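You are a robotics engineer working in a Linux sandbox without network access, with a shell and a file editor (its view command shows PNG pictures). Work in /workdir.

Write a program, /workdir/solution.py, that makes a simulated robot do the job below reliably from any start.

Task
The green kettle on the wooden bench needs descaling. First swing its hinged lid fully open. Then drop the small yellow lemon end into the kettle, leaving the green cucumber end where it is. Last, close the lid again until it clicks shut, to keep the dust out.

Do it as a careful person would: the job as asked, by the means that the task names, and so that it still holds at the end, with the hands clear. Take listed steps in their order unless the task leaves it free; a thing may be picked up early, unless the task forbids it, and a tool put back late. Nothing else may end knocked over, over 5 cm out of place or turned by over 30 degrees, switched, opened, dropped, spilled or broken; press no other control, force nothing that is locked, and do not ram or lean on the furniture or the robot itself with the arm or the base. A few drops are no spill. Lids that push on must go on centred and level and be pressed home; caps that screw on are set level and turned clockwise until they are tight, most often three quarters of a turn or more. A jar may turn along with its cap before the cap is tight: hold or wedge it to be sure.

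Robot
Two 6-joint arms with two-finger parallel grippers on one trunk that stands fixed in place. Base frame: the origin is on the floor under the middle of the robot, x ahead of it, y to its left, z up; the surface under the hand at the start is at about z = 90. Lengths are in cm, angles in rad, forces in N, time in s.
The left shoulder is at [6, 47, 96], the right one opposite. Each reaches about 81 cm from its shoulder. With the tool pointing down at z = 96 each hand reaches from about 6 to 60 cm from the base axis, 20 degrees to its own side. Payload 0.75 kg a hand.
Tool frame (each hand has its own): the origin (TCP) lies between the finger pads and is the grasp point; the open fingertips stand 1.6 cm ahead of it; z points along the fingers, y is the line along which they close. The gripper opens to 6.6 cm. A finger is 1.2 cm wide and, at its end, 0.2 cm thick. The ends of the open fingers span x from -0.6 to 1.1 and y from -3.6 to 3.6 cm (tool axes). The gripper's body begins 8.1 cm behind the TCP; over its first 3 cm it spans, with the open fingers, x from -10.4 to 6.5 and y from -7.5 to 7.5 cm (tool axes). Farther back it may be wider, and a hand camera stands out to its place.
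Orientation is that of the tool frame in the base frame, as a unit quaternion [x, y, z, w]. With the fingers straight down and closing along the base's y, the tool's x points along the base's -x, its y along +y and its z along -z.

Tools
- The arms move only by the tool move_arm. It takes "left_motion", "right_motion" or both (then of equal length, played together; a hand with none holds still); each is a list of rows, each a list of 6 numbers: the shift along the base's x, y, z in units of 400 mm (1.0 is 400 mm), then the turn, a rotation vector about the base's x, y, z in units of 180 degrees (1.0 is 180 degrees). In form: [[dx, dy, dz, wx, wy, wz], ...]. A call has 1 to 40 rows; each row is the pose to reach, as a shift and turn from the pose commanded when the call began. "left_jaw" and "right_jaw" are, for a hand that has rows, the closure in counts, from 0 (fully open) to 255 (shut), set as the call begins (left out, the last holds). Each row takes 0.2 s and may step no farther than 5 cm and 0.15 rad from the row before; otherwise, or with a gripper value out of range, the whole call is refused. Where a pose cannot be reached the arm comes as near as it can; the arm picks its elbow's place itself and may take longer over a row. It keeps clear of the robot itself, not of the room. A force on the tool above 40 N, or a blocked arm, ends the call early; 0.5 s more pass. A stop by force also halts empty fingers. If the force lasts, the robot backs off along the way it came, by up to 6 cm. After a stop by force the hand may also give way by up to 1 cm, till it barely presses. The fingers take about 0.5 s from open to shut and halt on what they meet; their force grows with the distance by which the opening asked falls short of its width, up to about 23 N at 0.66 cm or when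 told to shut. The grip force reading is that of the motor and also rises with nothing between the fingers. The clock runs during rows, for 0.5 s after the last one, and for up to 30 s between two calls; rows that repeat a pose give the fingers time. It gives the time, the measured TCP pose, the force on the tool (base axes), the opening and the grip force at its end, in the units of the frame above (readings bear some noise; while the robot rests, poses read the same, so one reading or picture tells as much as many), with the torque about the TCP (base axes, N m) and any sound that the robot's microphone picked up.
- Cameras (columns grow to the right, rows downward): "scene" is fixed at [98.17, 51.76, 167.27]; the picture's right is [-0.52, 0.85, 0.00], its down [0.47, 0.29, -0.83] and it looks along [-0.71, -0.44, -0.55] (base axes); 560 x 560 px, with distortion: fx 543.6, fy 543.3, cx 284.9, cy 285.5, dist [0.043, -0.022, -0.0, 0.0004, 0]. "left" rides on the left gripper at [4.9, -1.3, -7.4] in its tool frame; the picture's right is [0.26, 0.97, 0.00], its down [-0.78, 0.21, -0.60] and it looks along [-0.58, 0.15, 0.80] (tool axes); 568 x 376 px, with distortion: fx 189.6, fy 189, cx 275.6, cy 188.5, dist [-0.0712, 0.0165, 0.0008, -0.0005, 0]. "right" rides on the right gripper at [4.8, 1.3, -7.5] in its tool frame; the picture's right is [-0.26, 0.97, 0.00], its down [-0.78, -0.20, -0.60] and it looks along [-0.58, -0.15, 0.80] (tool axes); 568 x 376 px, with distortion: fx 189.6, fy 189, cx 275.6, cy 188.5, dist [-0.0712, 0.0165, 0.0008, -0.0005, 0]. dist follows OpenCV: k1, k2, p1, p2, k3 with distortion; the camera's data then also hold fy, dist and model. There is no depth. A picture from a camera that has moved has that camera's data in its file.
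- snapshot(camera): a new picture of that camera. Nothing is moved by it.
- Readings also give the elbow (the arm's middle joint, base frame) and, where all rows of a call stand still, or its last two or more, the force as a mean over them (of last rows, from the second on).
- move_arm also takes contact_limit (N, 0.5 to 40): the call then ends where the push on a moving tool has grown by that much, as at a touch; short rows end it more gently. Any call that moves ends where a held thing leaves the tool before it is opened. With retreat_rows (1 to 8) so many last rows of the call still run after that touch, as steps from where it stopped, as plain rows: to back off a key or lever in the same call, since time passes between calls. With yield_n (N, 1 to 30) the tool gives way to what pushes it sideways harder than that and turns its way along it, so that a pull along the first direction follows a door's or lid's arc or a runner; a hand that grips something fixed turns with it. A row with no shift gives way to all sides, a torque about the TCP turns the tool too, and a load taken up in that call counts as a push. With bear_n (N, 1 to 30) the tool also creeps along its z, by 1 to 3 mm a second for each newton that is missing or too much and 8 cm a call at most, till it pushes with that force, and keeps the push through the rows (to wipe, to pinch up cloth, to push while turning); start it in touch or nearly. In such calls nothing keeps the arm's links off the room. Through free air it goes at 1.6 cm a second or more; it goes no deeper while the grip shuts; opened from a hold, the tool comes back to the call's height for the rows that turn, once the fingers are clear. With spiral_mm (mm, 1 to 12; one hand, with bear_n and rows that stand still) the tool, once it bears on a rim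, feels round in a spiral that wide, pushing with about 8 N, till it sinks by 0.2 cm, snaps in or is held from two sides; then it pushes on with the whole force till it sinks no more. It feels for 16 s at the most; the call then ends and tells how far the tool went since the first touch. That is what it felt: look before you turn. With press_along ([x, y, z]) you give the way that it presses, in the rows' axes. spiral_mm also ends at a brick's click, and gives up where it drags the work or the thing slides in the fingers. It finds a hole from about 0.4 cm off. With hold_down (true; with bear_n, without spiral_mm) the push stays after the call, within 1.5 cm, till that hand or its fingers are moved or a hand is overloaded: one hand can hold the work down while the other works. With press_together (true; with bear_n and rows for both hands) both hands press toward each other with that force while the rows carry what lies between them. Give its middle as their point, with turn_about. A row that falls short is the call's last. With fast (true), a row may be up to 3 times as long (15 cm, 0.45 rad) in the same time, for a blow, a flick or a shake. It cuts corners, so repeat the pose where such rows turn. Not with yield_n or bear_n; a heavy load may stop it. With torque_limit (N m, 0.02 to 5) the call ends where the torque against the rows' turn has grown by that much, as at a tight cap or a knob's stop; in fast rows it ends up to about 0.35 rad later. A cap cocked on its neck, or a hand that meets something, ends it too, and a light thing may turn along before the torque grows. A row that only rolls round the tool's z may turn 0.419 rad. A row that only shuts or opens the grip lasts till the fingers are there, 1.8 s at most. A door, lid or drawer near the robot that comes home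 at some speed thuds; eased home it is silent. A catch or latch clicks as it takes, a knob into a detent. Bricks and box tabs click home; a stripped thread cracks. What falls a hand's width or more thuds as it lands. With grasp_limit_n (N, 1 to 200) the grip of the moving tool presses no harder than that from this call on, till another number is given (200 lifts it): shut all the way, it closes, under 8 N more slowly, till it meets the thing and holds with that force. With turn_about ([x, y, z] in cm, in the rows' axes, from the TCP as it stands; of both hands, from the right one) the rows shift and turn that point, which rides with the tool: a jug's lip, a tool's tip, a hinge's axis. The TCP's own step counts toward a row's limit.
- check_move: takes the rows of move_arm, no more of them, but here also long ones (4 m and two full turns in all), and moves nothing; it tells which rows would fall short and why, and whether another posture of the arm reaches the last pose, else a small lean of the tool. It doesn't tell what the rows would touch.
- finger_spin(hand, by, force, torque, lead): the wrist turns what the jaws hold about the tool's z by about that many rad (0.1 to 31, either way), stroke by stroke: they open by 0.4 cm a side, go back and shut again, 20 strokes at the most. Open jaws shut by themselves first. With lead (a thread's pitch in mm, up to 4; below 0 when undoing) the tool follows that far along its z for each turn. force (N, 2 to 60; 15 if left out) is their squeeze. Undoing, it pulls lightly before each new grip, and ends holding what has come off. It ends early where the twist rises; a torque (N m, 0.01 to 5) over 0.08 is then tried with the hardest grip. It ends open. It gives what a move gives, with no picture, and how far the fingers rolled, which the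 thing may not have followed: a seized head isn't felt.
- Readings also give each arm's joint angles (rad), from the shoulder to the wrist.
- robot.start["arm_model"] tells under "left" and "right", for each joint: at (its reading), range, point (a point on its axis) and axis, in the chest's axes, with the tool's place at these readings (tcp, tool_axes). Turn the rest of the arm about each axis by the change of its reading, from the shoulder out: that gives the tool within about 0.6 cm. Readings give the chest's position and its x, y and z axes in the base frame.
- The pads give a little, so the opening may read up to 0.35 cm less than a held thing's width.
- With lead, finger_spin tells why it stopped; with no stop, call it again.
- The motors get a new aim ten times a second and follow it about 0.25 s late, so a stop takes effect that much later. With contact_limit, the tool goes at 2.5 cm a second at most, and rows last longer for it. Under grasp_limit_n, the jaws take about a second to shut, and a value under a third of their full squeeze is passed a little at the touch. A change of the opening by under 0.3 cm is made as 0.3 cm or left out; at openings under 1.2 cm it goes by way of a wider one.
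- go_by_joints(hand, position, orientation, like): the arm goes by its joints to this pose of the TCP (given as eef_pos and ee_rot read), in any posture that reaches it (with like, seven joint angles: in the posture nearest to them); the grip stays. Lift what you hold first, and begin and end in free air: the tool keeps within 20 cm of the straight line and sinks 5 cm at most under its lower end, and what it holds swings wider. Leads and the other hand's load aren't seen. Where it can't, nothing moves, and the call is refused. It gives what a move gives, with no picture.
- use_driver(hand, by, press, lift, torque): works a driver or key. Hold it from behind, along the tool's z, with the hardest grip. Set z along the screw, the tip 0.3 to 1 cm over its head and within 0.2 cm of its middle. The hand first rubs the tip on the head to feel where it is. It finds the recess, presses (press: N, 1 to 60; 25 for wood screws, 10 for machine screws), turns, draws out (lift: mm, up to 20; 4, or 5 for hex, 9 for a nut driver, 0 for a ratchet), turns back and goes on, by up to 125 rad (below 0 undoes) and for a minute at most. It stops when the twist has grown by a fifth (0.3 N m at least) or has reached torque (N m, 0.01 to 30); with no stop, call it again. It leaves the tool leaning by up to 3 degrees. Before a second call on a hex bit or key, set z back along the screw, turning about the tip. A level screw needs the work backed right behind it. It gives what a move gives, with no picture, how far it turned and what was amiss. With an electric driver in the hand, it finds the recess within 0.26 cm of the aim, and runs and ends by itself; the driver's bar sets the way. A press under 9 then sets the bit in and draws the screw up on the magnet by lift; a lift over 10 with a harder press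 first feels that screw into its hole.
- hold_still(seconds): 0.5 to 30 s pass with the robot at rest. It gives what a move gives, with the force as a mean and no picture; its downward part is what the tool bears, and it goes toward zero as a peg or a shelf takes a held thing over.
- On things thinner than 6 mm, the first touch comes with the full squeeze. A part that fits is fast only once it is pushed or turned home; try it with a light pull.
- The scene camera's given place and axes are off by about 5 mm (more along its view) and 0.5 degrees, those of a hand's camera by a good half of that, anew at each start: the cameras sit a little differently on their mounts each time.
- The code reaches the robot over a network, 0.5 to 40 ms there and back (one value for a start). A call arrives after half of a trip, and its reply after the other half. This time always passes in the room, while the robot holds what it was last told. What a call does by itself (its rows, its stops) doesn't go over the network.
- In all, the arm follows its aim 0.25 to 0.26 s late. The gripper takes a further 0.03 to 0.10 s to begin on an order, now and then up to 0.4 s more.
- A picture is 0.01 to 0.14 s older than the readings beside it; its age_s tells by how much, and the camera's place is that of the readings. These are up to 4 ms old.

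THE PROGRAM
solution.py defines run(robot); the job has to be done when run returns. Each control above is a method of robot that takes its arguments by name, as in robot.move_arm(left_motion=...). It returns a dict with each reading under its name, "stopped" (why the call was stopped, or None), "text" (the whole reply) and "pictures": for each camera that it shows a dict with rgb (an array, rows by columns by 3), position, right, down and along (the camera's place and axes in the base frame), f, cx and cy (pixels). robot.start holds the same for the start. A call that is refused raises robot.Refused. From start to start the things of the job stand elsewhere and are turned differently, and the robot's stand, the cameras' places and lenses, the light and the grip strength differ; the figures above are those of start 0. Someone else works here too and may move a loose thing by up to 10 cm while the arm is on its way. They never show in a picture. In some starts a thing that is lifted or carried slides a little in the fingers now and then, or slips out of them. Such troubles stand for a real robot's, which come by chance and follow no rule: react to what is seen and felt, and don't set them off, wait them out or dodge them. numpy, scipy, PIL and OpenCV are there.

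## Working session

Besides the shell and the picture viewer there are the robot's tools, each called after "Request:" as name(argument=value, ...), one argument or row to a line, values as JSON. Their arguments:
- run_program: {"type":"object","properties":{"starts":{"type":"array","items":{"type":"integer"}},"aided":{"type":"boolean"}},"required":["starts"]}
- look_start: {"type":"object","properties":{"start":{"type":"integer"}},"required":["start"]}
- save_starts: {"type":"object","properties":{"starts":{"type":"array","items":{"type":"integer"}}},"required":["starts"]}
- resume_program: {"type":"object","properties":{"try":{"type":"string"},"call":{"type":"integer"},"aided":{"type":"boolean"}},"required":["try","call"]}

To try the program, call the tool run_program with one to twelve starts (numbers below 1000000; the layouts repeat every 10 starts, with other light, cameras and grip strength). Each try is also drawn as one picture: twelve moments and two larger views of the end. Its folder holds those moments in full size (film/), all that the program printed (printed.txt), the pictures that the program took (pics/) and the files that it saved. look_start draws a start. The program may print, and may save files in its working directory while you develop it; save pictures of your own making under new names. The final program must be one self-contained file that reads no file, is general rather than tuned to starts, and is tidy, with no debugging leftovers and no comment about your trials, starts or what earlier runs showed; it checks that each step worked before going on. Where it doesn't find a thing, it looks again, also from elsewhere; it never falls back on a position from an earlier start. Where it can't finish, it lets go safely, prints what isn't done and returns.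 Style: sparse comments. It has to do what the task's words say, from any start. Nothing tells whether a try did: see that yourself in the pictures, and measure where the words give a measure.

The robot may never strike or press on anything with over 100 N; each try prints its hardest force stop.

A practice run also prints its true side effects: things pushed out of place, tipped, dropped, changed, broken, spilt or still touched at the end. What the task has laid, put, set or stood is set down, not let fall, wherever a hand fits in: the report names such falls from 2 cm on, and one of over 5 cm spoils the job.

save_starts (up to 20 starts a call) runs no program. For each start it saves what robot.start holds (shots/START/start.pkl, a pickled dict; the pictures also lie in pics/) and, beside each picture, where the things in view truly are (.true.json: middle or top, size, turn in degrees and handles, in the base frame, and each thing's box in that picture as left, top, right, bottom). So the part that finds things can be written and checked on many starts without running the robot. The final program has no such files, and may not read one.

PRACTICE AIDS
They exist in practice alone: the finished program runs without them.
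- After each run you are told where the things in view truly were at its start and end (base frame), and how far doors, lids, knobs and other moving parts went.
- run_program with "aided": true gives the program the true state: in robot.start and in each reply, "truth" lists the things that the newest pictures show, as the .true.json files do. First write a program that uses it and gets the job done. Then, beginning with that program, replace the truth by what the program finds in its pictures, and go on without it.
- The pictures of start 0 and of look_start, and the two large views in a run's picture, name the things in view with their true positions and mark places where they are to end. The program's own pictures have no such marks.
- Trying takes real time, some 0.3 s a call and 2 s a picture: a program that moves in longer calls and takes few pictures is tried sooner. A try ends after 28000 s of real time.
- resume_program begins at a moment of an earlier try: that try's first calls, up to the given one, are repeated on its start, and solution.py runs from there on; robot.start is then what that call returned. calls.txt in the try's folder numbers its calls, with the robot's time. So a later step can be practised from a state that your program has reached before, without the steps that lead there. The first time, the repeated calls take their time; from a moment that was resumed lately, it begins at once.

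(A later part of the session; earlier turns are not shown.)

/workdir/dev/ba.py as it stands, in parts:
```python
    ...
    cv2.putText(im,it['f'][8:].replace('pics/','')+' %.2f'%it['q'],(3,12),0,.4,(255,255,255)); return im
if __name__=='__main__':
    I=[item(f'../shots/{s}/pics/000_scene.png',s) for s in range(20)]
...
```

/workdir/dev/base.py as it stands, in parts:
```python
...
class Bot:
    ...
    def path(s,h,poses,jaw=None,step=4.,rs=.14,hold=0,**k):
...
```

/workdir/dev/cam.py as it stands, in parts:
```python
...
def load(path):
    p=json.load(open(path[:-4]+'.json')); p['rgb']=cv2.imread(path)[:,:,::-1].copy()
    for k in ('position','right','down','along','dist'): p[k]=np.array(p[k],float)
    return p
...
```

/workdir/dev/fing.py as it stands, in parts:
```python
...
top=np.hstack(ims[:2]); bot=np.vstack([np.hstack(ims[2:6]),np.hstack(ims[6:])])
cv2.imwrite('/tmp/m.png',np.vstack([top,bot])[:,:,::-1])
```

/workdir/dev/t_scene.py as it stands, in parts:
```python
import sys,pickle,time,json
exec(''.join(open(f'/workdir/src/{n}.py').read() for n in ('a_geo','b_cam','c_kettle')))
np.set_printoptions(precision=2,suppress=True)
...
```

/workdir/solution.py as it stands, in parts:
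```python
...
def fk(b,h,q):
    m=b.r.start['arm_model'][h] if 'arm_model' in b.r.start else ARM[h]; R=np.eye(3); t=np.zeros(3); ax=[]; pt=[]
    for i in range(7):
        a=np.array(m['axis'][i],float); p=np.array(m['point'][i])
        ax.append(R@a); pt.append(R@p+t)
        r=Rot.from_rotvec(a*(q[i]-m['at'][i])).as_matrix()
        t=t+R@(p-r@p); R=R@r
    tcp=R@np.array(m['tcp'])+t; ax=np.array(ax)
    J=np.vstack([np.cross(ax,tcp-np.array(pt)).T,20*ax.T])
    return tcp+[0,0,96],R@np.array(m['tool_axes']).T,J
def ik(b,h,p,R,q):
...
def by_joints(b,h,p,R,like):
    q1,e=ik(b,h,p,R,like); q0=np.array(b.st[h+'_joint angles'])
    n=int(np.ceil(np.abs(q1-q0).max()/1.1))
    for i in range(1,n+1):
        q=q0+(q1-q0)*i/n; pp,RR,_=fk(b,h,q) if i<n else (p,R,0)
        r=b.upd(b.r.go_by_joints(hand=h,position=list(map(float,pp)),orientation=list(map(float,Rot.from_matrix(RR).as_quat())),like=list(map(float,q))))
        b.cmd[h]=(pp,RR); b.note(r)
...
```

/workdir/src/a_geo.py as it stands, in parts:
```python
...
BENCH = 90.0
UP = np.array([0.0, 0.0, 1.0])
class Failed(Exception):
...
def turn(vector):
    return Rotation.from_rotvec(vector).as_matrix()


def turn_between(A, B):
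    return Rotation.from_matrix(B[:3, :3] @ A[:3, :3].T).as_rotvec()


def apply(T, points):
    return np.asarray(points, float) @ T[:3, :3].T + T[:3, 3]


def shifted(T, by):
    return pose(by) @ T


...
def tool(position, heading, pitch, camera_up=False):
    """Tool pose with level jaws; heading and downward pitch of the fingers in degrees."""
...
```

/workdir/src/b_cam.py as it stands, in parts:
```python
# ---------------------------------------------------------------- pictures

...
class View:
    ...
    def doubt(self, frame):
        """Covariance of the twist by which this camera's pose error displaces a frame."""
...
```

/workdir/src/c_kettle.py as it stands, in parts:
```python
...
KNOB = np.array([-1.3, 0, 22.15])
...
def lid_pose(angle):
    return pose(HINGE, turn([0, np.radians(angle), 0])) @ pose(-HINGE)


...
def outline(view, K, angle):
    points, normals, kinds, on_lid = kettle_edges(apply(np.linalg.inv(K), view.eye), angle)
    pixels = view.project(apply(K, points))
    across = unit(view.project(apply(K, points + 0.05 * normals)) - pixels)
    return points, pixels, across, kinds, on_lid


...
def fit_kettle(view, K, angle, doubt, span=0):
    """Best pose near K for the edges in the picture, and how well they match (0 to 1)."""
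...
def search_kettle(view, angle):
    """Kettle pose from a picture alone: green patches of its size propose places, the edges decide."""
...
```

```bash
cd /workdir/src; cat > e_arm.py <<'EOF'
# ---------------------------------------------------------------- the arms

CAMERA_UP_POSTURE = [0.5, 0.3, 0, 1.3, -1.5, -1.0, -1.7]
PLAIN_POSTURE = [0.5, 0, 0, 1.5, 0, 1.2, 0]
JOINT_STIFFNESS = np.array([165, 235, np.inf, 350, 55, 75, 50]) * 100.0
WRIST_TO_TCP = 20.0


class Arm:
    def __init__(self, robot, name, readings):
        self.robot, self.name, self.readings = robot, name, readings
        self.side = 1 if name == "left" else -1
        self.model = robot.start["arm_model"][name]
        self.chest = pose(readings["chest position"], np.array(readings["chest axes"]).T)
        self.shoulder = apply(self.chest, self.model["point"][1])
        self.aim = self.pose
        self.posture = PLAIN_POSTURE
        self.clicked = False

    def reading(self, key):
        return np.array(self.readings[f"{self.name}_{key}"], float)

    @property
    def pose(self):
        return pose(self.reading("eef_pos"), Rotation.from_quat(self.reading("ee_rot")).as_matrix())

    @property
    def opening(self):
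        return float(self.reading("opening"))

    def stretch(self, T):
        return np.linalg.norm(apply(T, [0, 0, -WRIST_TO_TCP]) - self.shoulder)

    def forward(self, joints):
        """Tool pose and Jacobian (shift rows, then turn rows) at these joint angles."""
        T, axes, points = self.chest, [], []
        for angle, at, axis, point in zip(joints, *(np.array(self.model[k]) for k in ("at", "axis", "point"))):
            axes.append(T[:3, :3] @ axis)
            points.append(apply(T, point))
            T = T @ pose(point, turn(axis * (angle - at))) @ pose(-point)
        T = T @ pose(self.model["tcp"], Rotation.from_matrix(np.array(self.model["tool_axes"]).T).as_matrix())
        return T, np.vstack([np.cross(axes, T[:3, 3] - np.array(points)).T, np.array(axes).T])

    def inverse(self, goal, joints):
        joints, weight = np.array(joints, float), np.array([1, 1, 1, 20, 20, 20])
        for _ in range(60):
            T, J = self.forward(joints)
            J = J * weight[:, None]
            miss = weight * np.r_[goal[:3, 3] - T[:3, 3], turn_between(T, goal)]
            step = J.T @ np.linalg.solve(J @ J.T + np.eye(6), miss)
            joints += step * min(1, 0.3 / (np.abs(step).max() + 1e-9))
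        return joints

    def straining(self, T, force):
        """The aim that makes the soft joints push with this force while the tool is held at T."""
        joints = self.reading("joint angles")
        now, J = self.forward(joints)
        then, _ = self.forward(joints + J[:3].T @ force / JOINT_STIFFNESS)
        return pose(T[:3, 3] + then[:3, 3] - now[:3, 3], turn(turn_between(now, then)) @ T[:3, :3])

    def take(self, reply):
        self.readings.update(reply)
        self.clicked |= "click" in reply["text"].lower()
        return reply["stopped"]

    def move(self, *goals, opening=None, step=3.0, pause=0, **options):
        """Go through the goals on straight lines; returns why the arm stopped early, or None."""
        rows, last = [], self.aim
        for goal in goals:
            shift, w = goal[:3, 3] - last[:3, 3], turn_between(last, goal)
            count = int(max(np.linalg.norm(shift) / step, np.linalg.norm(w) / (0.04 * min(step, 3.5)))) + 1
            rows += [pose(last[:3, 3] + shift * i / count, turn(w * i / count) @ last[:3, :3])
                     for i in range(1, count + 1)]
            last = goal
        rows += [last] * pause
        if opening is not None:
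            options[f"{self.name}_jaw"] = int(np.clip(255 * (1 - opening / 6.6), 0, 255))
        for first in range(0, len(rows), 40):
            part = rows[first:first + 40]
            motion = [np.r_[(T[:3, 3] - self.aim[:3, 3]) / 40, turn_between(self.aim, T) / np.pi].tolist()
                      for T in part]
            stopped = self.take(self.robot.move_arm(**{f"{self.name}_motion": motion}, **options))
            self.aim = self.pose if stopped else part[-1]
            if stopped:
                return stopped
        return None

    def jaws(self, opening, **options):
        return self.move(opening=opening, pause=4, **options)

    def travel(self, *goals, **options):
        for goal in goals:
            if self.move(goal, **options) and self.move(goal, **{**options, "step": 1.5}):
                raise Failed(f"the {self.name} arm was stopped on its way")

    def change_posture(self, goal, posture):
        start, end = self.reading("joint angles"), self.inverse(goal, posture)
        count = int(np.abs(end - start).max() / 1.1) + 1
        for i in range(1, count + 1):
            joints = start + (end - start) * i / count
            self.aim = self.forward(joints)[0]
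            if self.take(self.robot.go_by_joints(
                    hand=self.name, position=self.aim[:3, 3].tolist(),
                    orientation=Rotation.from_matrix(self.aim[:3, :3]).as_quat().tolist(), like=joints.tolist())):
                self.aim = self.pose
        self.posture = posture

    def look(self):
        return View(self.name, self.robot.snapshot(camera=self.name)["pictures"][self.name])


EOF
cat > f_test.py <<'EOF'
def run(robot):
    readings = dict(robot.start)
    arms = [Arm(robot, n, readings) for n in ("left", "right")]
    K, m = search_kettle(View("scene", robot.start["pictures"]["scene"]), 0)
    K = pose([*K[:2, 3], BENCH], turn(UP * np.arctan2(K[1, 0], K[0, 0])))
    def grip(arm, K, angle, back=0, up=0):
        return K @ lid_pose(angle) @ tool(KNOB + UP * (up - 0.8), -98 * arm.side, 2, True) @ pose([0, 0, -back])
    hand, holder = sorted(arms, key=lambda a: a.stretch(grip(a, K, 82)))
    def see(arm, K, angle, span):
        v = arm.look()
        K2, m = fit_kettle(v, K, angle, v.doubt(K), span)
        dbg('see', arm.name, angle, K2[:3, 3], np.degrees(Rotation.from_matrix(K2[:3, :3]).as_rotvec()), 'knob', apply(K2 @ lid_pose(angle), KNOB), round(m, 2))
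        keep(v, K2, angle)
        return K2
    def over(arm, K, back, up):
        return K @ tool([-1.5, 0, 19.5 + up], -76 * arm.side, 20, True) @ pose([0, 0, -back])
    hand.change_posture(grip(hand, K, 0, 16, 10), CAMERA_UP_POSTURE)
    Ka = see(hand, K, 0, 36)
    holder.change_posture(over(holder, K, 14, 6), CAMERA_UP_POSTURE)
    Kb = see(holder, K, 0, 36)
    holder.travel(over(holder, Kb, 4, 5.5), pause=1)
    Kb = see(holder, Kb, 0, 16)
    rest = Kb @ tool([-6.5, 0, 20], -76 * holder.side, 20, True)
    holder.travel(shifted(rest, 4 * UP), opening=0)
    holder.move(rest, step=1.5)
    holder.move(holder.straining(rest, -24 * UP), step=1)
    dbg('holder', apply(np.linalg.inv(Kb), holder.pose[:3, 3]))
    hand.travel(grip(hand, Ka, 0, 8, 6), pause=1)
    Ka = see(hand, Ka, 0, 16)
    hand.travel(grip(hand, Ka, 0, 2, 4), pause=1)
    Ka = see(hand, Ka, 0, 10)
    hand.travel(grip(hand, Ka, 0, 0, 2.5), opening=4.3)
    hand.move(grip(hand, Ka, 0, 0, -0.4), step=1)
    dbg('at', apply(np.linalg.inv(Ka), hand.pose[:3, 3]))
    hand.jaws(0)
    held = hand.pose
    dbg('held', apply(np.linalg.inv(Ka), hand.pose[:3, 3]))
    hand.look()
    for f in range(9, 36, 3):
        hand.move(hand.straining(held, f * Ka[:3, 2]), step=1.5, pause=1)
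        if hand.pose[2, 3] - held[2, 3] > 0.8:
            break
    dbg('pull', f); truth()
    rel = np.linalg.inv(Ka) @ held
    arc = lambda a: shifted(Ka @ lid_pose(a) @ rel, 0.6 * UP)
    for part in ((20, 25, 30, 35, 40), (45, 50, 55, 60), (65, 70, 75), (79, 82), (85,), (88,)):
        hand.move(*[arc(a) for a in part], step=2)
        dbg('arc', part[-1], 'stretch', hand.stretch(hand.aim)); truth()
    holder.look()
    hand.jaws(6.6); truth()
    hand.look()
    for back in (4, 9):
        hand.travel(arc(82) @ pose([0, 0, -back]), pause=1)
        see(hand, Ka, 82, 16)
    holder.travel(shifted(rest, 3 * UP), over(holder, Kb, 10, 5.5), opening=6.6)
    see(holder, Kb, 82, 16)
    robot.hold_still(seconds=5); truth()
    arc = lambda a: shifted(Ka @ lid_pose(a) @ rel, 0.4 * UP)
    hand.travel(arc(82), opening=4.3, step=1.5)
    hand.jaws(0); truth()
    arc = lambda a: shifted(Ka @ lid_pose(a) @ rel, 0.2 * UP)
    for part in ((75, 70, 65, 60), (55, 50, 45, 40, 35, 30), (25, 20, 15, 10, 5)):
        hand.move(*[arc(a) for a in part], step=2); truth()
    hand.clicked = False
    for f in range(3, 36, 3):
        hand.move(hand.straining(held, -f * Ka[:3, 2]), step=1.5, pause=1)
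        if hand.clicked:
            break
    dbg('press', f); truth()
    hand.move(held)
    hand.jaws(4.3)
    hand.travel(grip(hand, Ka, 0, 0, 3), grip(hand, Ka, 0, 5, 5), opening=6.6)
    see(hand, Ka, 0, 16)
EOF
cat > z_debug.py <<'EOF'


# ======== debug layer ========
import pickle as _pk, re as _re
np.set_printoptions(precision=2, suppress=True, linewidth=200)
_run = run
_kept = []
_R = None
VERBOSE = True
def dbg(*a): print('  *', *a)
def keep(v, K, angle): _kept.append((_R.n, v.name, K, angle))
def _show(T):
    out = []
    for t in T or []:
        if t['name'] == 'kettle lid': out.append(f"lid {t.get('now')}")
        if t['name'] in ('kettle', 'lemon end'): out.append(f"{t['name'][:3]} {t['centre']} {t.get('yaw')}")
    return '; '.join(out)
def truth():
    if _R.aided: _R.snapshot(camera='scene')
class _Spy:
    def __init__(s, r): s.r = r; s.start = r.start; s.n = 0; s.aided = 'truth' in r.start; s.log = []
    def __getattr__(s, k):
        f = getattr(s.r, k)
        def g(**a):
            s.n += 1
            r = f(**a)
            s.log.append((s.n, k, a, {x: y for x, y in r.items() if x != 'pictures'}))
            extra = [l for l in r['text'].split('\n') if l and not l.startswith(('left', 'right', 'chest', 't:', 'taken', 'stopped', 'truth'))]
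            if k == 'snapshot':
                if s.aided and VERBOSE: print(f"#{s.n} snap {a['camera']}", _show(r.get('truth')))
            elif k != 'check_move':
                h = a.get('hand') or ('left' if 'left_motion' in a else 'right')
                if VERBOSE or r['stopped'] or extra:
                    print(f"#{s.n} {k[:4]} {h[0]}", np.array(r[h + '_eef_pos']), 'F', np.array(r[h + '_force']).round(0), 'op', r[h + '_opening'], r['stopped'] or '', extra or '')
            return r
        return g
def run(robot):
    global _R
    _R = _Spy(robot)
    try:
        _run(_R)
    finally:
        _pk.dump((_kept, _R.log), open('kept.pkl', 'wb'))
EOF
cat a_geo.py b_cam.py c_kettle.py e_arm.py f_test.py z_debug.py > ../solution.py; python3 -c "
import pickle; st=pickle.load(open('/workdir/shots/0/start.pkl','rb')); print(st.keys()); print(st['chest axes'])"
```

```text
dict_keys(['stopped', 'text', 't', 'left_eef_pos', 'left_ee_rot', 'left_force', 'left_ft_torque', 'left_opening', 'left_grip_force', 'left_joint angles', 'left_elbow', 'right_eef_pos', 'right_ee_rot', 'right_force', 'right_ft_torque', 'right_opening', 'right_grip_force', 'right_joint angles', 'right_elbow', 'chest position', 'chest axes', 'pictures', 'arm_model'])
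[[1.0, 0.0, 0.0], [0.0, 1.0, 0.0], [0.0, 0.0, 1.0]]
```

Request:
run_program(
  starts=[0],
  aided=true,
)

```text
start 0: the program ran to its end; ended at 77 s after 72 calls; force stops 0; side effects: none; picture: runs/010_start0/film.png
truly, at the start (base frame, cm): kettle lid middle [46.6, -1.0, 109.9], turned to -0.0 degrees (shut 0.0, open 82.0); lemon end middle [46.9, 11.2, 90.9], turned -73.0 degrees; kettle middle [49.4, -1.0, 99.8], turned 0.0 degrees; coffee bean tin middle [39.0, 61.0, 95.0], turned -90.0 degrees; cucumber end middle [40.0, 35.2, 90.9], turned 90.0 degrees; kitchen scale tare button middle [56.4, 53.5, 91.9], slid to -0.0 (shut 0.0, open 0.2); pasta drying rack middle [37.0, -79.0, 105.0], turned 0.0 degrees; washed lettuce leaf middle [59.0, -44.8, 92.7], turned 1.0 degrees; washed lettuce leaf middle [59.0, -52.6, 92.7], turned 7.0 degrees; beech board middle [59.0, -45.0, 90.7], turned -90.0 degrees; washed lettuce leaf middle [59.0, -37.0, 92.7], turned -5.0 degrees; pasta dough piece middle [54.5, -25.5, 90.8], turned -95.0 degrees; orange half middle [63.0, 38.0, 93.0], turned 90.0 degrees; orange half middle [63.0, 30.0, 93.0], turned 90.0 degrees; kitchen scale middle [65.0, 59.0, 90.9], turned -90.0 degrees
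truly, at the end (base frame, cm): kettle lid middle [46.9, -0.6, 109.9], turned to -0.0 degrees (shut 0.0, open 82.0); lemon end middle [46.9, 11.2, 90.9], turned -73.0 degrees; kettle middle [49.7, -1.0, 99.8], turned -6.0 degrees; kettle switch middle [51.0, -10.8, 92.2], turned to 0.0 degrees (shut 0.0, open 14.0); pasta dough piece middle [54.5, -15.0, 90.8], turned -86.0 degrees; pasta dough piece middle [54.5, -25.5, 90.8], turned -95.0 degrees; ground beef ball middle [67.2, -17.0, 92.8], turned -97.0 degrees; lid middle [73.0, 19.5, 110.3], turned -90.0 degrees; patty press handle middle [76.9, 5.0, 103.7], turned to -0.0 degrees (shut 0.0, open 104.0); patty press middle [67.0, 5.0, 91.8], turned -90.0 degrees; juice glass middle [59.0, 19.5, 94.8], turned -90.0 degrees; ground beef ball middle [69.6, -21.6, 92.9], turned -103.0 degrees; small plate middle [70.0, -18.0, 90.9], turned -90.0 degrees; ground beef ball middle [72.6, -17.3, 92.5], turned -78.0 degrees; soda bottle middle [73.0, 19.5, 100.4], turned -90.0 degrees; washed lettuce leaf middle [59.0, -37.0, 92.7], turned -5.0 degrees
truly, parts that move: kettle lid turns from 0 (shut) to 82 (open) degrees: -0 at the start, -0 to 39.7 on the way, -0 at the end; kitchen scale tare button slides from 0 (shut) to 2 (open) mm: -0 at the start, -0 to -0 on the way, -0 at the end; nutcracker ram slides from 0 (shut) to 50 (open) mm: 0 at the start, 0 to 0 on the way, 0 at the end; pasta roller crank turns from 0 (shut) to 360 (open) degrees: -0 at the start, -0 to -0 on the way, -0 at the end; nutcracker lever turns from 0 (shut) to 82 (open) degrees: 0 at the start, 0 to 0 on the way, 0 at the end; kettle switch turns from 0 (shut) to 14 (open) degrees: -0 at the start, -0 to -0 on the way, 0 at the end;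 patty press handle turns from 0 (shut) to 104 (open) degrees: -0 at the start, -0 to -0 on the way, -0 at the end; citrus press ram slides from 0 (shut) to 94 (open) mm: 0 at the start, 0 to 0 on the way, 0 at the end
et [49.4, -1.1, 99.8] -1.0
#43 snap left lid 2.9; lem [46.9, 11.2, 90.9] -73.0; ket [49.4, -1.1, 99.8] -1.0
#44 move r [ 53.74   0.44 117.3 ] F [-27. -15.  -7.] op 6.59  
#45 snap scene lid 2.9; lem [46.9, 11.2, 90.9] -73.0; ket [49.4, -1.1, 99.8] -1.0
#46 snap right lid 2.9; lem [46.9, 11.2, 90.9] -73.0; ket [49.4, -1.1, 99.8] -1.0
#47 move r [ 53.83  -3.21 115.25] F [27. 15.  4.] op 6.59  
#48 snap right lid 2.9; lem [46.9, 11.2, 90.9] -73.0; ket [49.4, -1.1, 99.8] -1.0
  * see right 82 [47.63 -1.32 87.94] [-0.2  -7.81  4.69] knob [ 51.1   -0.78 116.21] 0.17
#49 move r [ 54.14  -8.25 115.26] F [26. 12.  3.] op 6.59  
#50 snap right lid 2.9; lem [46.9, 11.2, 90.9] -73.0; ket [49.4, -1.1, 99.8] -1.0
  * see right 82 [46.81 -1.56 89.63] [-0.63 -3.48  1.5 ] knob [ 52.41  -1.08 117.56] 0.32
#51 move l [ 40.11  -1.65 117.05] F [-3. -0. -6.] op 6.59  
#52 move l [ 43.05   7.   122.8 ] F [-1. -2. -8.] op 6.59  
#53 snap left lid 2.9; lem [46.9, 11.2, 90.9] -73.0; ket [49.7, -1.0, 99.8] -6.0
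  * see left 82 [47.49 -0.45 91.13] [ 1.94 -3.9  -0.82] knob [ 52.9   -1.48 119.08] 0.48
#54 hold r [ 54.05  -8.35 115.43] F [15.  6. -0.] op 6.59  
#55 snap scene lid 2.9; lem [46.9, 11.2, 90.9] -73.0; ket [49.7, -1.0, 99.8] -6.0
#56 move r [ 53.1    0.21 117.37] F [-25. -15.  -6.] op 4.29  
#57 move r [ 53.12   0.32 117.37] F [-25. -16.  -7.] op 0.0  
#58 snap scene lid 2.9; lem [46.9, 11.2, 90.9] -73.0; ket [49.7, -1.0, 99.8] -6.0
#59 move r [ 50.92   0.57 115.09] F [27. 16.  3.] op 0.0  
#60 snap scene lid 2.9; lem [46.9, 11.2, 90.9] -73.0; ket [49.7, -1.0, 99.8] -6.0
#61 move r [ 47.16   0.28 113.4 ] F [22. 13.  2.] op 0.0  
#62 snap scene lid 2.9; lem [46.9, 11.2, 90.9] -73.0; ket [49.7, -1.0, 99.8] -6.0
#63 move r [ 45.4   -0.26 112.2 ] F [21. 12.  6.] op 0.0  
#64 snap scene lid 2.3; lem [46.9, 11.2, 90.9] -73.0; ket [49.7, -1.0, 99.8] -6.0
#65 move r [ 45.04  -0.52 112.09] F [19. 11. 12.] op 0.0  
#66 move r [ 44.96  -0.5  111.86] F [14.  8. 11.] op 0.0  ['heard: click']
  * press 6
#67 snap scene lid 0.1; lem [46.9, 11.2, 90.9] -73.0; ket [49.7, -1.0, 99.8] -6.0
#68 move r [ 44.94  -0.49 111.84] F [17.  8.  7.] op 0.0  
#69 move r [ 44.55  -0.29 111.55] F [9. 5. 3.] op 4.32  
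#70 move r [ 44.45   0.06 112.63] F [-11.  -8.  -6.] op 6.59  
#71 move r [ 45.56  -4.23 114.71] F [20. 12.  2.] op 6.59  
#72 snap right lid -0.0; lem [46.9, 11.2, 90.9] -73.0; ket [49.7, -1.0, 99.8] -6.0
  * see right 0 [46.85 -1.27 88.9 ] [-3.56 -2.27 -4.91] knob [ 44.74   0.24 110.94] 0.59
```

```bash
cd /workdir; head -62 runs/010_start0/printed.txt | cut -c1-170; ls runs/010_start0/pics | grep png | tr '\n' ' '
```

```text
#1 go_b r [ 49.29 -51.29 119.53] F [-12.  -2.  -9.] op 6.59  
#2 go_b r [ 61.11 -43.61 129.81] F [-14.  -3.  -7.] op 6.59  
#3 go_b r [ 59.71 -26.25 131.49] F [-16.  -3.  -8.] op 6.59  
#4 go_b r [ 47.2  -16.42 121.16] F [-18.  -5.  -7.] op 6.59  
#5 snap right lid -0.0; lem [46.9, 11.2, 90.9] -73.0; ket [49.4, -1.0, 99.8] 0.0
  * see right 0 [46.66 -1.72 87.84] [-3.8  -1.71  0.5 ] knob [ 44.7   -0.27 109.89] 0.69
#6 go_b l [ 49.1   50.51 122.95] F [-3. -0.  2.] op 6.59  
#7 go_b l [ 55.28  31.23 132.11] F [-8.  3. -0.] op 6.59  
#8 go_b l [ 41.65  12.4  119.63] F [-10.   5.  -7.] op 6.59  
#9 snap left lid -0.0; lem [46.9, 11.2, 90.9] -73.0; ket [49.4, -1.0, 99.8] 0.0
  * see left 0 [46.71 -1.1  90.13] [ 1.22 -1.92 -1.69] knob [ 44.66  -1.53 112.22] 0.67
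#10 move l [ 43.49   2.25 115.66] F [-11.  11.  -4.] op 6.59  
#11 snap left lid -0.0; lem [46.9, 11.2, 90.9] -73.0; ket [49.4, -1.0, 99.8] 0.0
  * see left 0 [46.79 -1.21 90.46] [ 1.11 -1.76 -1.56] knob [ 44.81  -1.6  112.56] 0.57
#12 move l [ 40.04  -1.42 113.29] F [ 6. -4.  5.] op 0.0  
#13 move l [ 39.77  -1.36 110.22] F [2. 1. 8.] op 0.0  
#14 move l [ 39.78  -1.35 110.21] F [ 4. -6. 29.] op 0.0  
  * holder [-6.4   0.07 19.95]
#15 move r [ 45.63  -7.74 115.34] F [-2. -2.  2.] op 6.59  
#16 snap right lid -0.0; lem [46.9, 11.2, 90.9] -73.0; ket [49.4, -1.0, 99.8] 0.0
  * see right 0 [46.57 -1.47 88.54] [-3.7  -2.02  1.89] knob [ 44.47  -0.1  110.58] 0.61
#17 move r [ 44.79  -1.95 112.76] F [-17. -12.  -4.] op 6.59  
#18 snap right lid -0.0; lem [46.9, 11.2, 90.9] -73.0; ket [49.4, -1.0, 99.8] 0.0
  * see right 0 [46.54 -1.31 88.96] [-3.64 -2.16  1.68] knob [ 44.39   0.04 111.  ] 0.54
#19 move r [ 44.4   -0.01 111.49] F [-17. -12.  -3.] op 4.29  
#20 move r [ 44.37   0.04 111.18] F [14. 11. 17.] op 4.29  
  * at [-1.32 -0.01 22.33]
#21 move r [ 44.48  -0.14 111.26] F [ 4.  1. 12.] op 2.05  
  * held [-1.21 -0.2  22.4 ]
#22 snap right lid -0.0; lem [46.9, 11.2, 90.9] -73.0; ket [49.4, -1.1, 99.8] 0.0
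#23 move r [ 44.48  -0.12 111.25] F [-6. -4. -4.] op 2.05  
#24 move r [ 44.47  -0.1  111.31] F [-4. -2. -5.] op 2.05  
#25 move r [ 44.43  -0.07 111.45] F [-1. -2. -8.] op 1.89  
#26 move r [ 44.41   0.   111.79] F [ 3.  1. -9.] op 1.65  
#27 move r [ 44.4    0.01 111.8 ] F [ -9.  -5. -15.] op 1.65  
#28 move r [ 44.39   0.   111.81] F [ -0.   1. -16.] op 1.65  
#29 move r [ 43.91  -0.23 114.72] F [-4. -4. -1.] op 0.0 stopped in row 2 (right hand): the held thing left the tool; the commanded pose is now the measured one 
  * pull 27
#30 snap scene lid 2.9; lem [46.9, 11.2, 90.9] -73.0; ket [49.4, -1.1, 99.8] -1.0
#31 move r [ 47.3    0.14 116.32] F [-20. -12.  -5.] op 0.0  
  * arc 40 stretch 55.7073881366923
#32 snap scene lid 2.9; lem [46.9, 11.2, 90.9] -73.0; ket [49.4, -1.1, 99.8] -1.0
#33 move r [ 49.75   0.38 117.44] F [-22. -13.  -6.] op 0.0  
  * arc 60 stretch 57.34080733740181
#34 snap scene lid 2.9; lem [46.9, 11.2, 90.9] -73.0; ket [49.4, -1.1, 99.8] -1.0
#35 move r [ 51.76   0.46 117.6 ] F [-25. -15.  -6.] op 0.0  
  * arc 75 stretch 58.44705119269145
#36 snap scene lid 2.9; lem [46.9, 11.2, 90.9] -73.0; ket [49.4, -1.1, 99.8] -1.0
#37 move r [ 52.77   0.47 117.46] F [-25. -16.  -7.] op 0.0  
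  * arc 82 stretch 58.90609505449279
#38 snap scene lid 2.9; lem [46.9, 11.2, 90.9] -73.0; ket [49.4, -1.1, 99.8] -1.0
#39 move r [ 53.17   0.45 117.42] F [-27. -15.  -8.] op 0.0  
  * arc 85 stretch 59.08944521426706
#40 snap scene lid 2.9; lem [46.9, 11.2, 90.9] -73.0; ket [49.4, -1.1, 99.8] -1.0
#41 move r [ 53.56   0.46 117.29] F [-27. -16.  -8.] op 0.0  
  * arc 88 stretch 59.2641422355308
#42 snap scene lid 2.9; lem [46.9, 11.2, 90.9] -73.0; ket [49.4, -1.1, 99.8] -1.0
#43 snap left lid 2.9; lem [46.9, 11.2, 90.9] -73.0; ket [49.4, -1.1, 99.8] -1.0
#44 move r [ 53.74   0.44 117.3 ] F [-27. -15.  -7.] op 6.59  
#45 snap scene lid 2.9; lem [46.9, 11.2, 90.9] -73.0; ket [49.4, -1.1, 99.8] -1.0
#46 snap right lid 2.9; lem [46.9, 11.2, 90.9] -73.0; ket [49.4, -1.1, 99.8] -1.0
#47 move r [ 53.83  -3.21 115.25] F [27. 15.  4.] op 6.59  
000_left.png 000_right.png 000_scene.png 006_right.png 011_left.png 013_left.png 019_right.png 022_right.png 026_right.png 036_scene.png 038_scene.png 040_scene.png 042_scene.png 044_scene.png 046_scene.png 048_scene.png 049_left.png 051_scene.png 052_right.png 054_right.png 056_right.png 060_left.png 063_scene.png 066_scene.png 068_scene.png 070_scene.png 072_scene.png 075_scene.png 080_right.png 
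```

View /workdir/runs/010_start0/film.png

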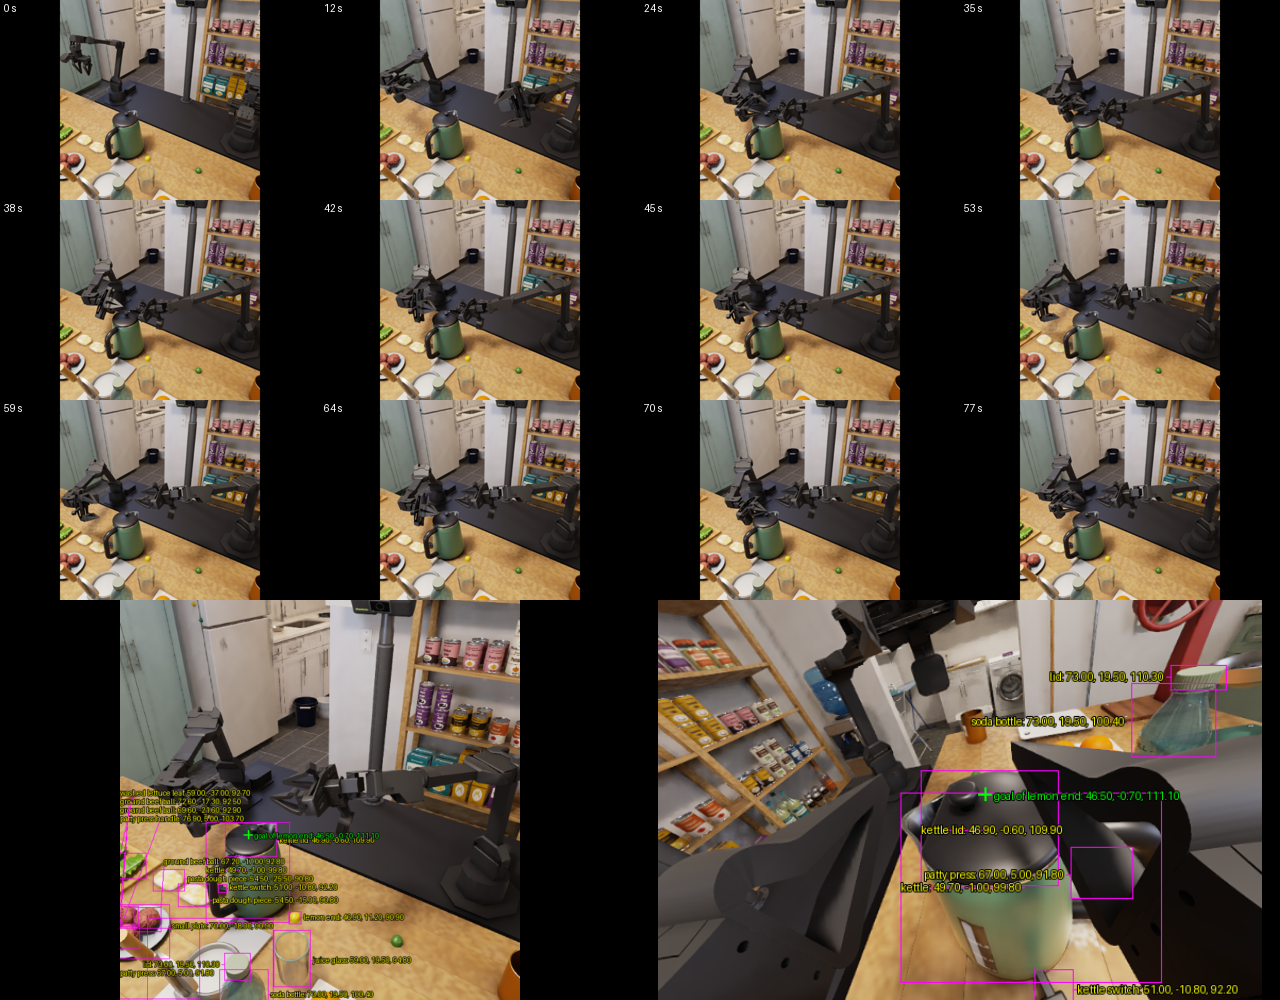

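```bash
cd /workdir; cat > dev/ovl.py <<'EOF'
import sys,pickle,glob,json,os
exec(''.join(open(f'/workdir/src/{n}.py').read() for n in ('a_geo','b_cam','c_kettle')))
np.set_printoptions(precision=2,suppress=True,linewidth=200)
def loadv(f):
    p=json.load(open(f[:-4]+'.json')); p['rgb']=cv2.imread(f)[:,:,::-1].copy(); return View(f[:-4].split('_')[-1],p)
def snaps(run):
    kept,log=pickle.load(open(f'{run}/kept.pkl','rb'))
    F=sorted(glob.glob(f'{run}/pics/*.png'))[3:]
    N=[l[0] for l in log if l[1]=='snapshot']
    return kept,log,dict(zip(N,F))
def draw(v,K=None,angle=0,size=500,tag='',box=None,pts=None,gamma=.65):
    if K is not None:
        _,uv,_,kinds,_=outline(v,K,angle)
        if box is None:
            u=np.clip(uv,0,v.rgb.shape[1::-1]); box=(*((u.max(0)+u.min(0))/2),np.ptp(u,axis=0).max()/2+12)
    cx,cy,e=box; s=size/(2*e)
    im=cv2.warpAffine(v.rgb,np.array([[s,0,(e-cx+.5)*s-.5],[0,s,(e-cy+.5)*s-.5]]),(size,size),flags=cv2.INTER_CUBIC)
    im=(255*(im/255.)**gamma).astype(np.uint8)
    col=[(255,0,0),(0,255,255),(255,255,0),(255,0,255)]
    def dot(u,c): 
        if np.abs(u).max()<3000: cv2.circle(im,tuple(int(x*16) for x in (u-[cx-e,cy-e]+.5)*s-.5),18,c,-1,cv2.LINE_AA,4)
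    if K is not None:
        for u,k in zip(uv,kinds): dot(u,col[k])
    for u in (pts if pts is not None else []): dot(u,(0,255,0))
    cv2.putText(im,tag,(3,14),0,.5,(255,255,255)); return im
def sheet(ims,cols,out='/tmp/m.png'):
    h=max(i.shape[0] for i in ims); w=max(i.shape[1] for i in ims)
    M=np.zeros((h*((len(ims)+cols-1)//cols),w*cols,3),np.uint8)
    for k,i in enumerate(ims): M[h*(k//cols):h*(k//cols)+i.shape[0],w*(k%cols):w*(k%cols)+i.shape[1]]=i
    cv2.imwrite(out,M[:,:,::-1])
if __name__=='__main__':
    run=sys.argv[1]; kept,log,F=snaps(run); ims=[]
    K={k[0]:k for k in kept}
    for n in (map(int,sys.argv[2:]) if len(sys.argv)>2 else K):
        v=loadv(F[n])
        ims.append(draw(v,K[n][2],K[n][3],tag=f'#{n} {v.name}') if n in K else draw(v,box=(276,170,110) if v.name!='scene' else (280,280,280),tag=f'#{n} {v.name}'))
    sheet(ims,3)
EOF
python3 dev/ovl.py runs/010_start0 5 16 18 22 43 72
```

```text
(no output)
```

View /tmp/m.png

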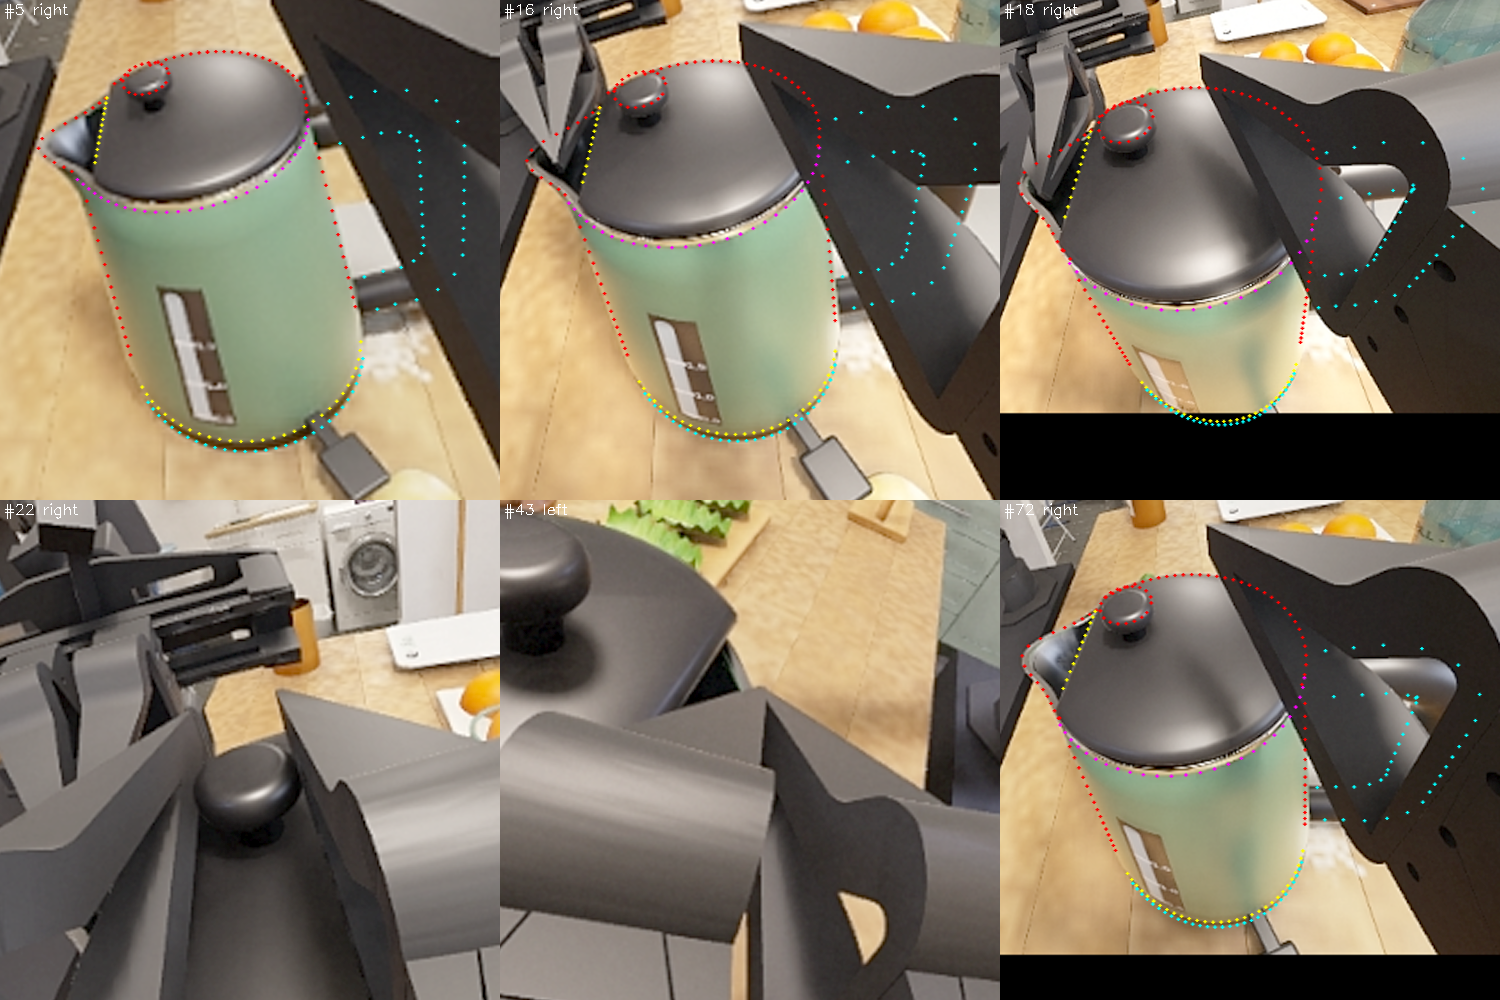

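```bash
cd /workdir/src; cat > f_test.py <<'EOF'
def run(robot):
    readings = dict(robot.start)
    arms = [Arm(robot, n, readings) for n in ("left", "right")]
    K, m = search_kettle(View("scene", robot.start["pictures"]["scene"]), 0)
    K = pose([*K[:2, 3], BENCH], turn(UP * np.arctan2(K[1, 0], K[0, 0])))
    def grip(arm, K, angle, back=0, up=0, pitch=2):
        return K @ lid_pose(angle) @ tool(KNOB + UP * (up - 0.8), -98 * arm.side, pitch, True) @ pose([0, 0, -back])
    hand, holder = sorted(arms, key=lambda a: a.stretch(grip(a, K, 82)))
    def see(arm, K, angle, span):
        v = arm.look()
        K2, m = fit_kettle(v, K, angle, v.doubt(K), span)
        dbg('see', arm.name, angle, K2[:3, 3], np.degrees(Rotation.from_matrix(K2[:3, :3]).as_rotvec()), 'knob', apply(K2 @ lid_pose(angle), KNOB), round(m, 2))
        keep(v, K2, angle)
        return K2
    hand.change_posture(grip(hand, K, 0, 16, 10), CAMERA_UP_POSTURE)
    Ka = see(hand, K, 0, 36)
    holder.change_posture(K @ tool([-10, 10, 30], -60, 10, True), CAMERA_UP_POSTURE)
    holder.travel(K @ tool([-16, 6, 28], -40, 0, True), K @ tool([-12, -3, 18], -20, -15, True))
    hand.travel(grip(hand, Ka, 0, 8, 6), pause=1)
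    Ka = see(hand, Ka, 0, 16)
    hand.travel(grip(hand, Ka, 0, 2, 4), pause=1)
    Ka = see(hand, Ka, 0, 10)
    holder.look()
    for pitch in (2, 8, 14):
        hand.travel(grip(hand, Ka, 0, 0, 3, pitch), opening=3.6)
        for up in (1.5, 1, .5, 0, -.5, -1):
            hand.move(grip(hand, Ka, 0, 0, up, pitch), step=1)
            dbg('at', pitch, 21.35 + up, apply(np.linalg.inv(Ka), hand.pose[:3, 3]))
        holder.look()
        hand.jaws(0)
        hand.look()
        hand.jaws(3.6)
EOF
cat a_geo.py b_cam.py c_kettle.py e_arm.py f_test.py z_debug.py > ../solution.py
```

```text
(no output)
```

Request:
run_program(
  starts=[0],
  aided=true,
)

```text
start 0: the program ran to its end; ended at 45 s after 47 calls; force stops 0; side effects: kettle lid is still touched; picture: runs/011_start0/film.png
truly, at the start (base frame, cm): kettle lid middle [46.6, -1.0, 109.9], turned to -0.0 degrees (shut 0.0, open 82.0); lemon end middle [46.9, 11.2, 90.9], turned -73.0 degrees; kettle middle [49.4, -1.0, 99.8], turned 0.0 degrees; coffee bean tin middle [39.0, 61.0, 95.0], turned -90.0 degrees; cucumber end middle [40.0, 35.2, 90.9], turned 90.0 degrees; kitchen scale tare button middle [56.4, 53.5, 91.9], slid to -0.0 (shut 0.0, open 0.2); pasta drying rack middle [37.0, -79.0, 105.0], turned 0.0 degrees; washed lettuce leaf middle [59.0, -44.8, 92.7], turned 1.0 degrees; washed lettuce leaf middle [59.0, -52.6, 92.7], turned 7.0 degrees; beech board middle [59.0, -45.0, 90.7], turned -90.0 degrees; washed lettuce leaf middle [59.0, -37.0, 92.7], turned -5.0 degrees; pasta dough piece middle [54.5, -25.5, 90.8], turned -95.0 degrees; orange half middle [63.0, 38.0, 93.0], turned 90.0 degrees; orange half middle [63.0, 30.0, 93.0], turned 90.0 degrees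; kitchen scale middle [65.0, 59.0, 90.9], turned -90.0 degrees
truly, at the end (base frame, cm): kettle lid middle [46.6, -1.2, 109.9], turned to -0.0 degrees (shut 0.0, open 82.0); lemon end middle [46.9, 11.2, 90.9], turned -73.0 degrees; kettle middle [49.4, -1.1, 99.8], turned 3.0 degrees; kettle switch middle [52.4, -10.6, 92.2], turned to 0.0 degrees (shut 0.0, open 14.0); pasta dough piece middle [54.5, -15.0, 90.8], turned -86.0 degrees; juice glass middle [59.0, 19.5, 94.8], turned -90.0 degrees; patty press middle [67.0, 5.0, 91.8], turned -90.0 degrees; ground beef ball middle [67.2, -17.0, 92.8], turned -97.0 degrees; patty press handle middle [76.9, 5.0, 103.7], turned to -0.0 degrees (shut 0.0, open 104.0); pasta dough piece middle [54.5, -25.5, 90.8], turned -95.0 degrees; lid middle [73.0, 19.5, 110.3], turned -90.0 degrees; small plate middle [70.0, -18.0, 90.9], turned -90.0 degrees; soda bottle middle [73.0, 19.5, 100.4], turned -90.0 degrees; ground beef ball middle [69.6, -21.6, 92.9], turned -103.0 degrees; ground beef ball middle [72.6, -17.3, 92.5], turned -78.0 degrees; cucumber end middle [40.0, 35.2, 90.9], turned 90.0 degrees
truly, parts that move: kettle lid turns from 0 (shut) to 82 (open) degrees: -0 at the start, -0 to -0 on the way, -0 at the end; kitchen scale tare button slides from 0 (shut) to 2 (open) mm: -0 at the start, -0 to -0 on the way, -0 at the end; nutcracker ram slides from 0 (shut) to 50 (open) mm: 0 at the start, 0 to 0 on the way, 0 at the end; pasta roller crank turns from 0 (shut) to 360 (open) degrees: -0 at the start, -0 to -0 on the way, -0 at the end; nutcracker lever turns from 0 (shut) to 82 (open) degrees: 0 at the start, 0 to 0 on the way, 0 at the end; kettle switch turns from 0 (shut) to 14 (open) degrees: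 -0 at the start, -0 to -0 on the way, 0 at the end; patty press handle turns from 0 (shut) to 104 (open) degrees: -0 at the start, -0 to -0 on the way, -0 at the end
-1.28  0.08 22.32]
#18 move r [ 44.35   0.07 111.22] F [10.  5. 12.] op 3.54  
  * at 2 21.85 [-1.28  0.07 22.33]
#19 move r [ 44.34   0.06 111.21] F [ 8.  5. 14.] op 3.54  
  * at 2 21.35 [-1.3   0.06 22.32]
#20 move r [ 44.25   0.05 111.19] F [13.  8. 17.] op 3.62  
  * at 2 20.85 [-1.39  0.05 22.31]
#21 move r [ 44.22   0.03 111.2 ] F [14. 10. 19.] op 3.62  
  * at 2 20.35 [-1.42  0.03 22.32]
#22 snap left lid -0.0; lem [46.9, 11.2, 90.9] -73.0; ket [49.4, -1.0, 99.8] 0.0
#23 move r [ 44.37  -0.08 111.32] F [14. 10. 20.] op 2.0  
#24 snap right lid -0.0; lem [46.9, 11.2, 90.9] -73.0; ket [49.3, -1.0, 99.8] 1.0
#25 move r [ 44.17  -0.1  111.22] F [ 2.  1. 17.] op 3.51  
#26 move r [ 44.42   0.09 111.71] F [-16. -11.  -5.] op 3.59  
#27 move r [ 44.31   0.03 111.08] F [5. 3. 5.] op 3.59  
  * at 8 22.85 [-1.33  0.04 22.19]
#28 move r [ 44.29   0.02 110.59] F [6. 3. 8.] op 3.59  
  * at 8 22.35 [-1.37  0.06 21.7 ]
#29 move r [ 44.29   0.01 110.6 ] F [7. 4. 8.] op 3.56  
  * at 8 21.85 [-1.37  0.05 21.71]
#30 move r [ 44.29   0.01 110.62] F [11.  6. 13.] op 3.54  
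  * at 8 21.35 [-1.37  0.05 21.73]
#31 move r [ 44.26  -0.01 110.64] F [14.  7. 15.] op 3.56  
  * at 8 20.85 [-1.4   0.03 21.75]
#32 move r [ 44.22  -0.04 110.65] F [13.  7. 18.] op 3.59  
  * at 8 20.35 [-1.44 -0.   21.76]
#33 snap left lid -0.0; lem [46.9, 11.2, 90.9] -73.0; ket [49.4, -1.0, 99.8] 2.0
#34 move r [ 44.55  -0.17 110.75] F [13.  9. 17.] op 2.0  
#35 snap right lid -0.0; lem [46.9, 11.2, 90.9] -73.0; ket [49.4, -1.0, 99.8] 2.0
#36 move r [ 44.34  -0.15 110.68] F [ 9.  4. 16.] op 3.54  
#37 move r [ 44.4    0.04 112.11] F [-19. -14.  -6.] op 3.59  
#38 move r [ 44.39   0.03 111.22] F [5. 2. 7.] op 3.59  
  * at 14 22.85 [-1.25  0.02 22.33]
#39 move r [ 44.37   0.04 110.71] F [4. 2. 7.] op 3.59  
  * at 14 22.35 [-1.29  0.07 21.82]
#40 move r [ 44.34   0.01 110.25] F [5. 2. 6.] op 3.59  
  * at 14 21.85 [-1.33  0.07 21.36]
#41 move r [ 44.36   0.03 110.23] F [ 8.  4. 10.] op 3.56  
  * at 14 21.35 [-1.31  0.09 21.34]
#42 move r [ 44.36   0.03 110.22] F [12.  6. 15.] op 3.54  
  * at 14 20.85 [-1.31  0.09 21.33]
#43 move r [ 44.33   0.02 110.21] F [14.  7. 16.] op 3.54  
  * at 14 20.35 [-1.34  0.08 21.32]
#44 snap left lid -0.0; lem [46.9, 11.2, 90.9] -73.0; ket [49.4, -1.1, 99.8] 3.0
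#45 move r [ 44.74  -0.02 110.25] F [ 1.  2. 10.] op 1.92  
#46 snap right lid -0.0; lem [46.9, 11.2, 90.9] -73.0; ket [49.4, -1.1, 99.8] 3.0
#47 move r [ 44.45  -0.02 110.18] F [-0. -1. 10.] op 3.54
```

```bash
cd /workdir; cat > /tmp/v.py <<'EOF'
import sys; sys.path.insert(0,'/workdir/dev')
from ovl import *
kept,log,F=snaps('runs/011_start0')
ims=[draw(loadv(F[n]),box=(300,170,190),tag=f'#{n}') for n in (22,33,44)]+[draw(loadv(F[n]),box=(276,180,80),tag=f'#{n}',pts=[np.array([275.6,181])]) for n in (24,35,46)]
sheet(ims,3)
EOF
python3 /tmp/v.py
```

```text
(no output)
```

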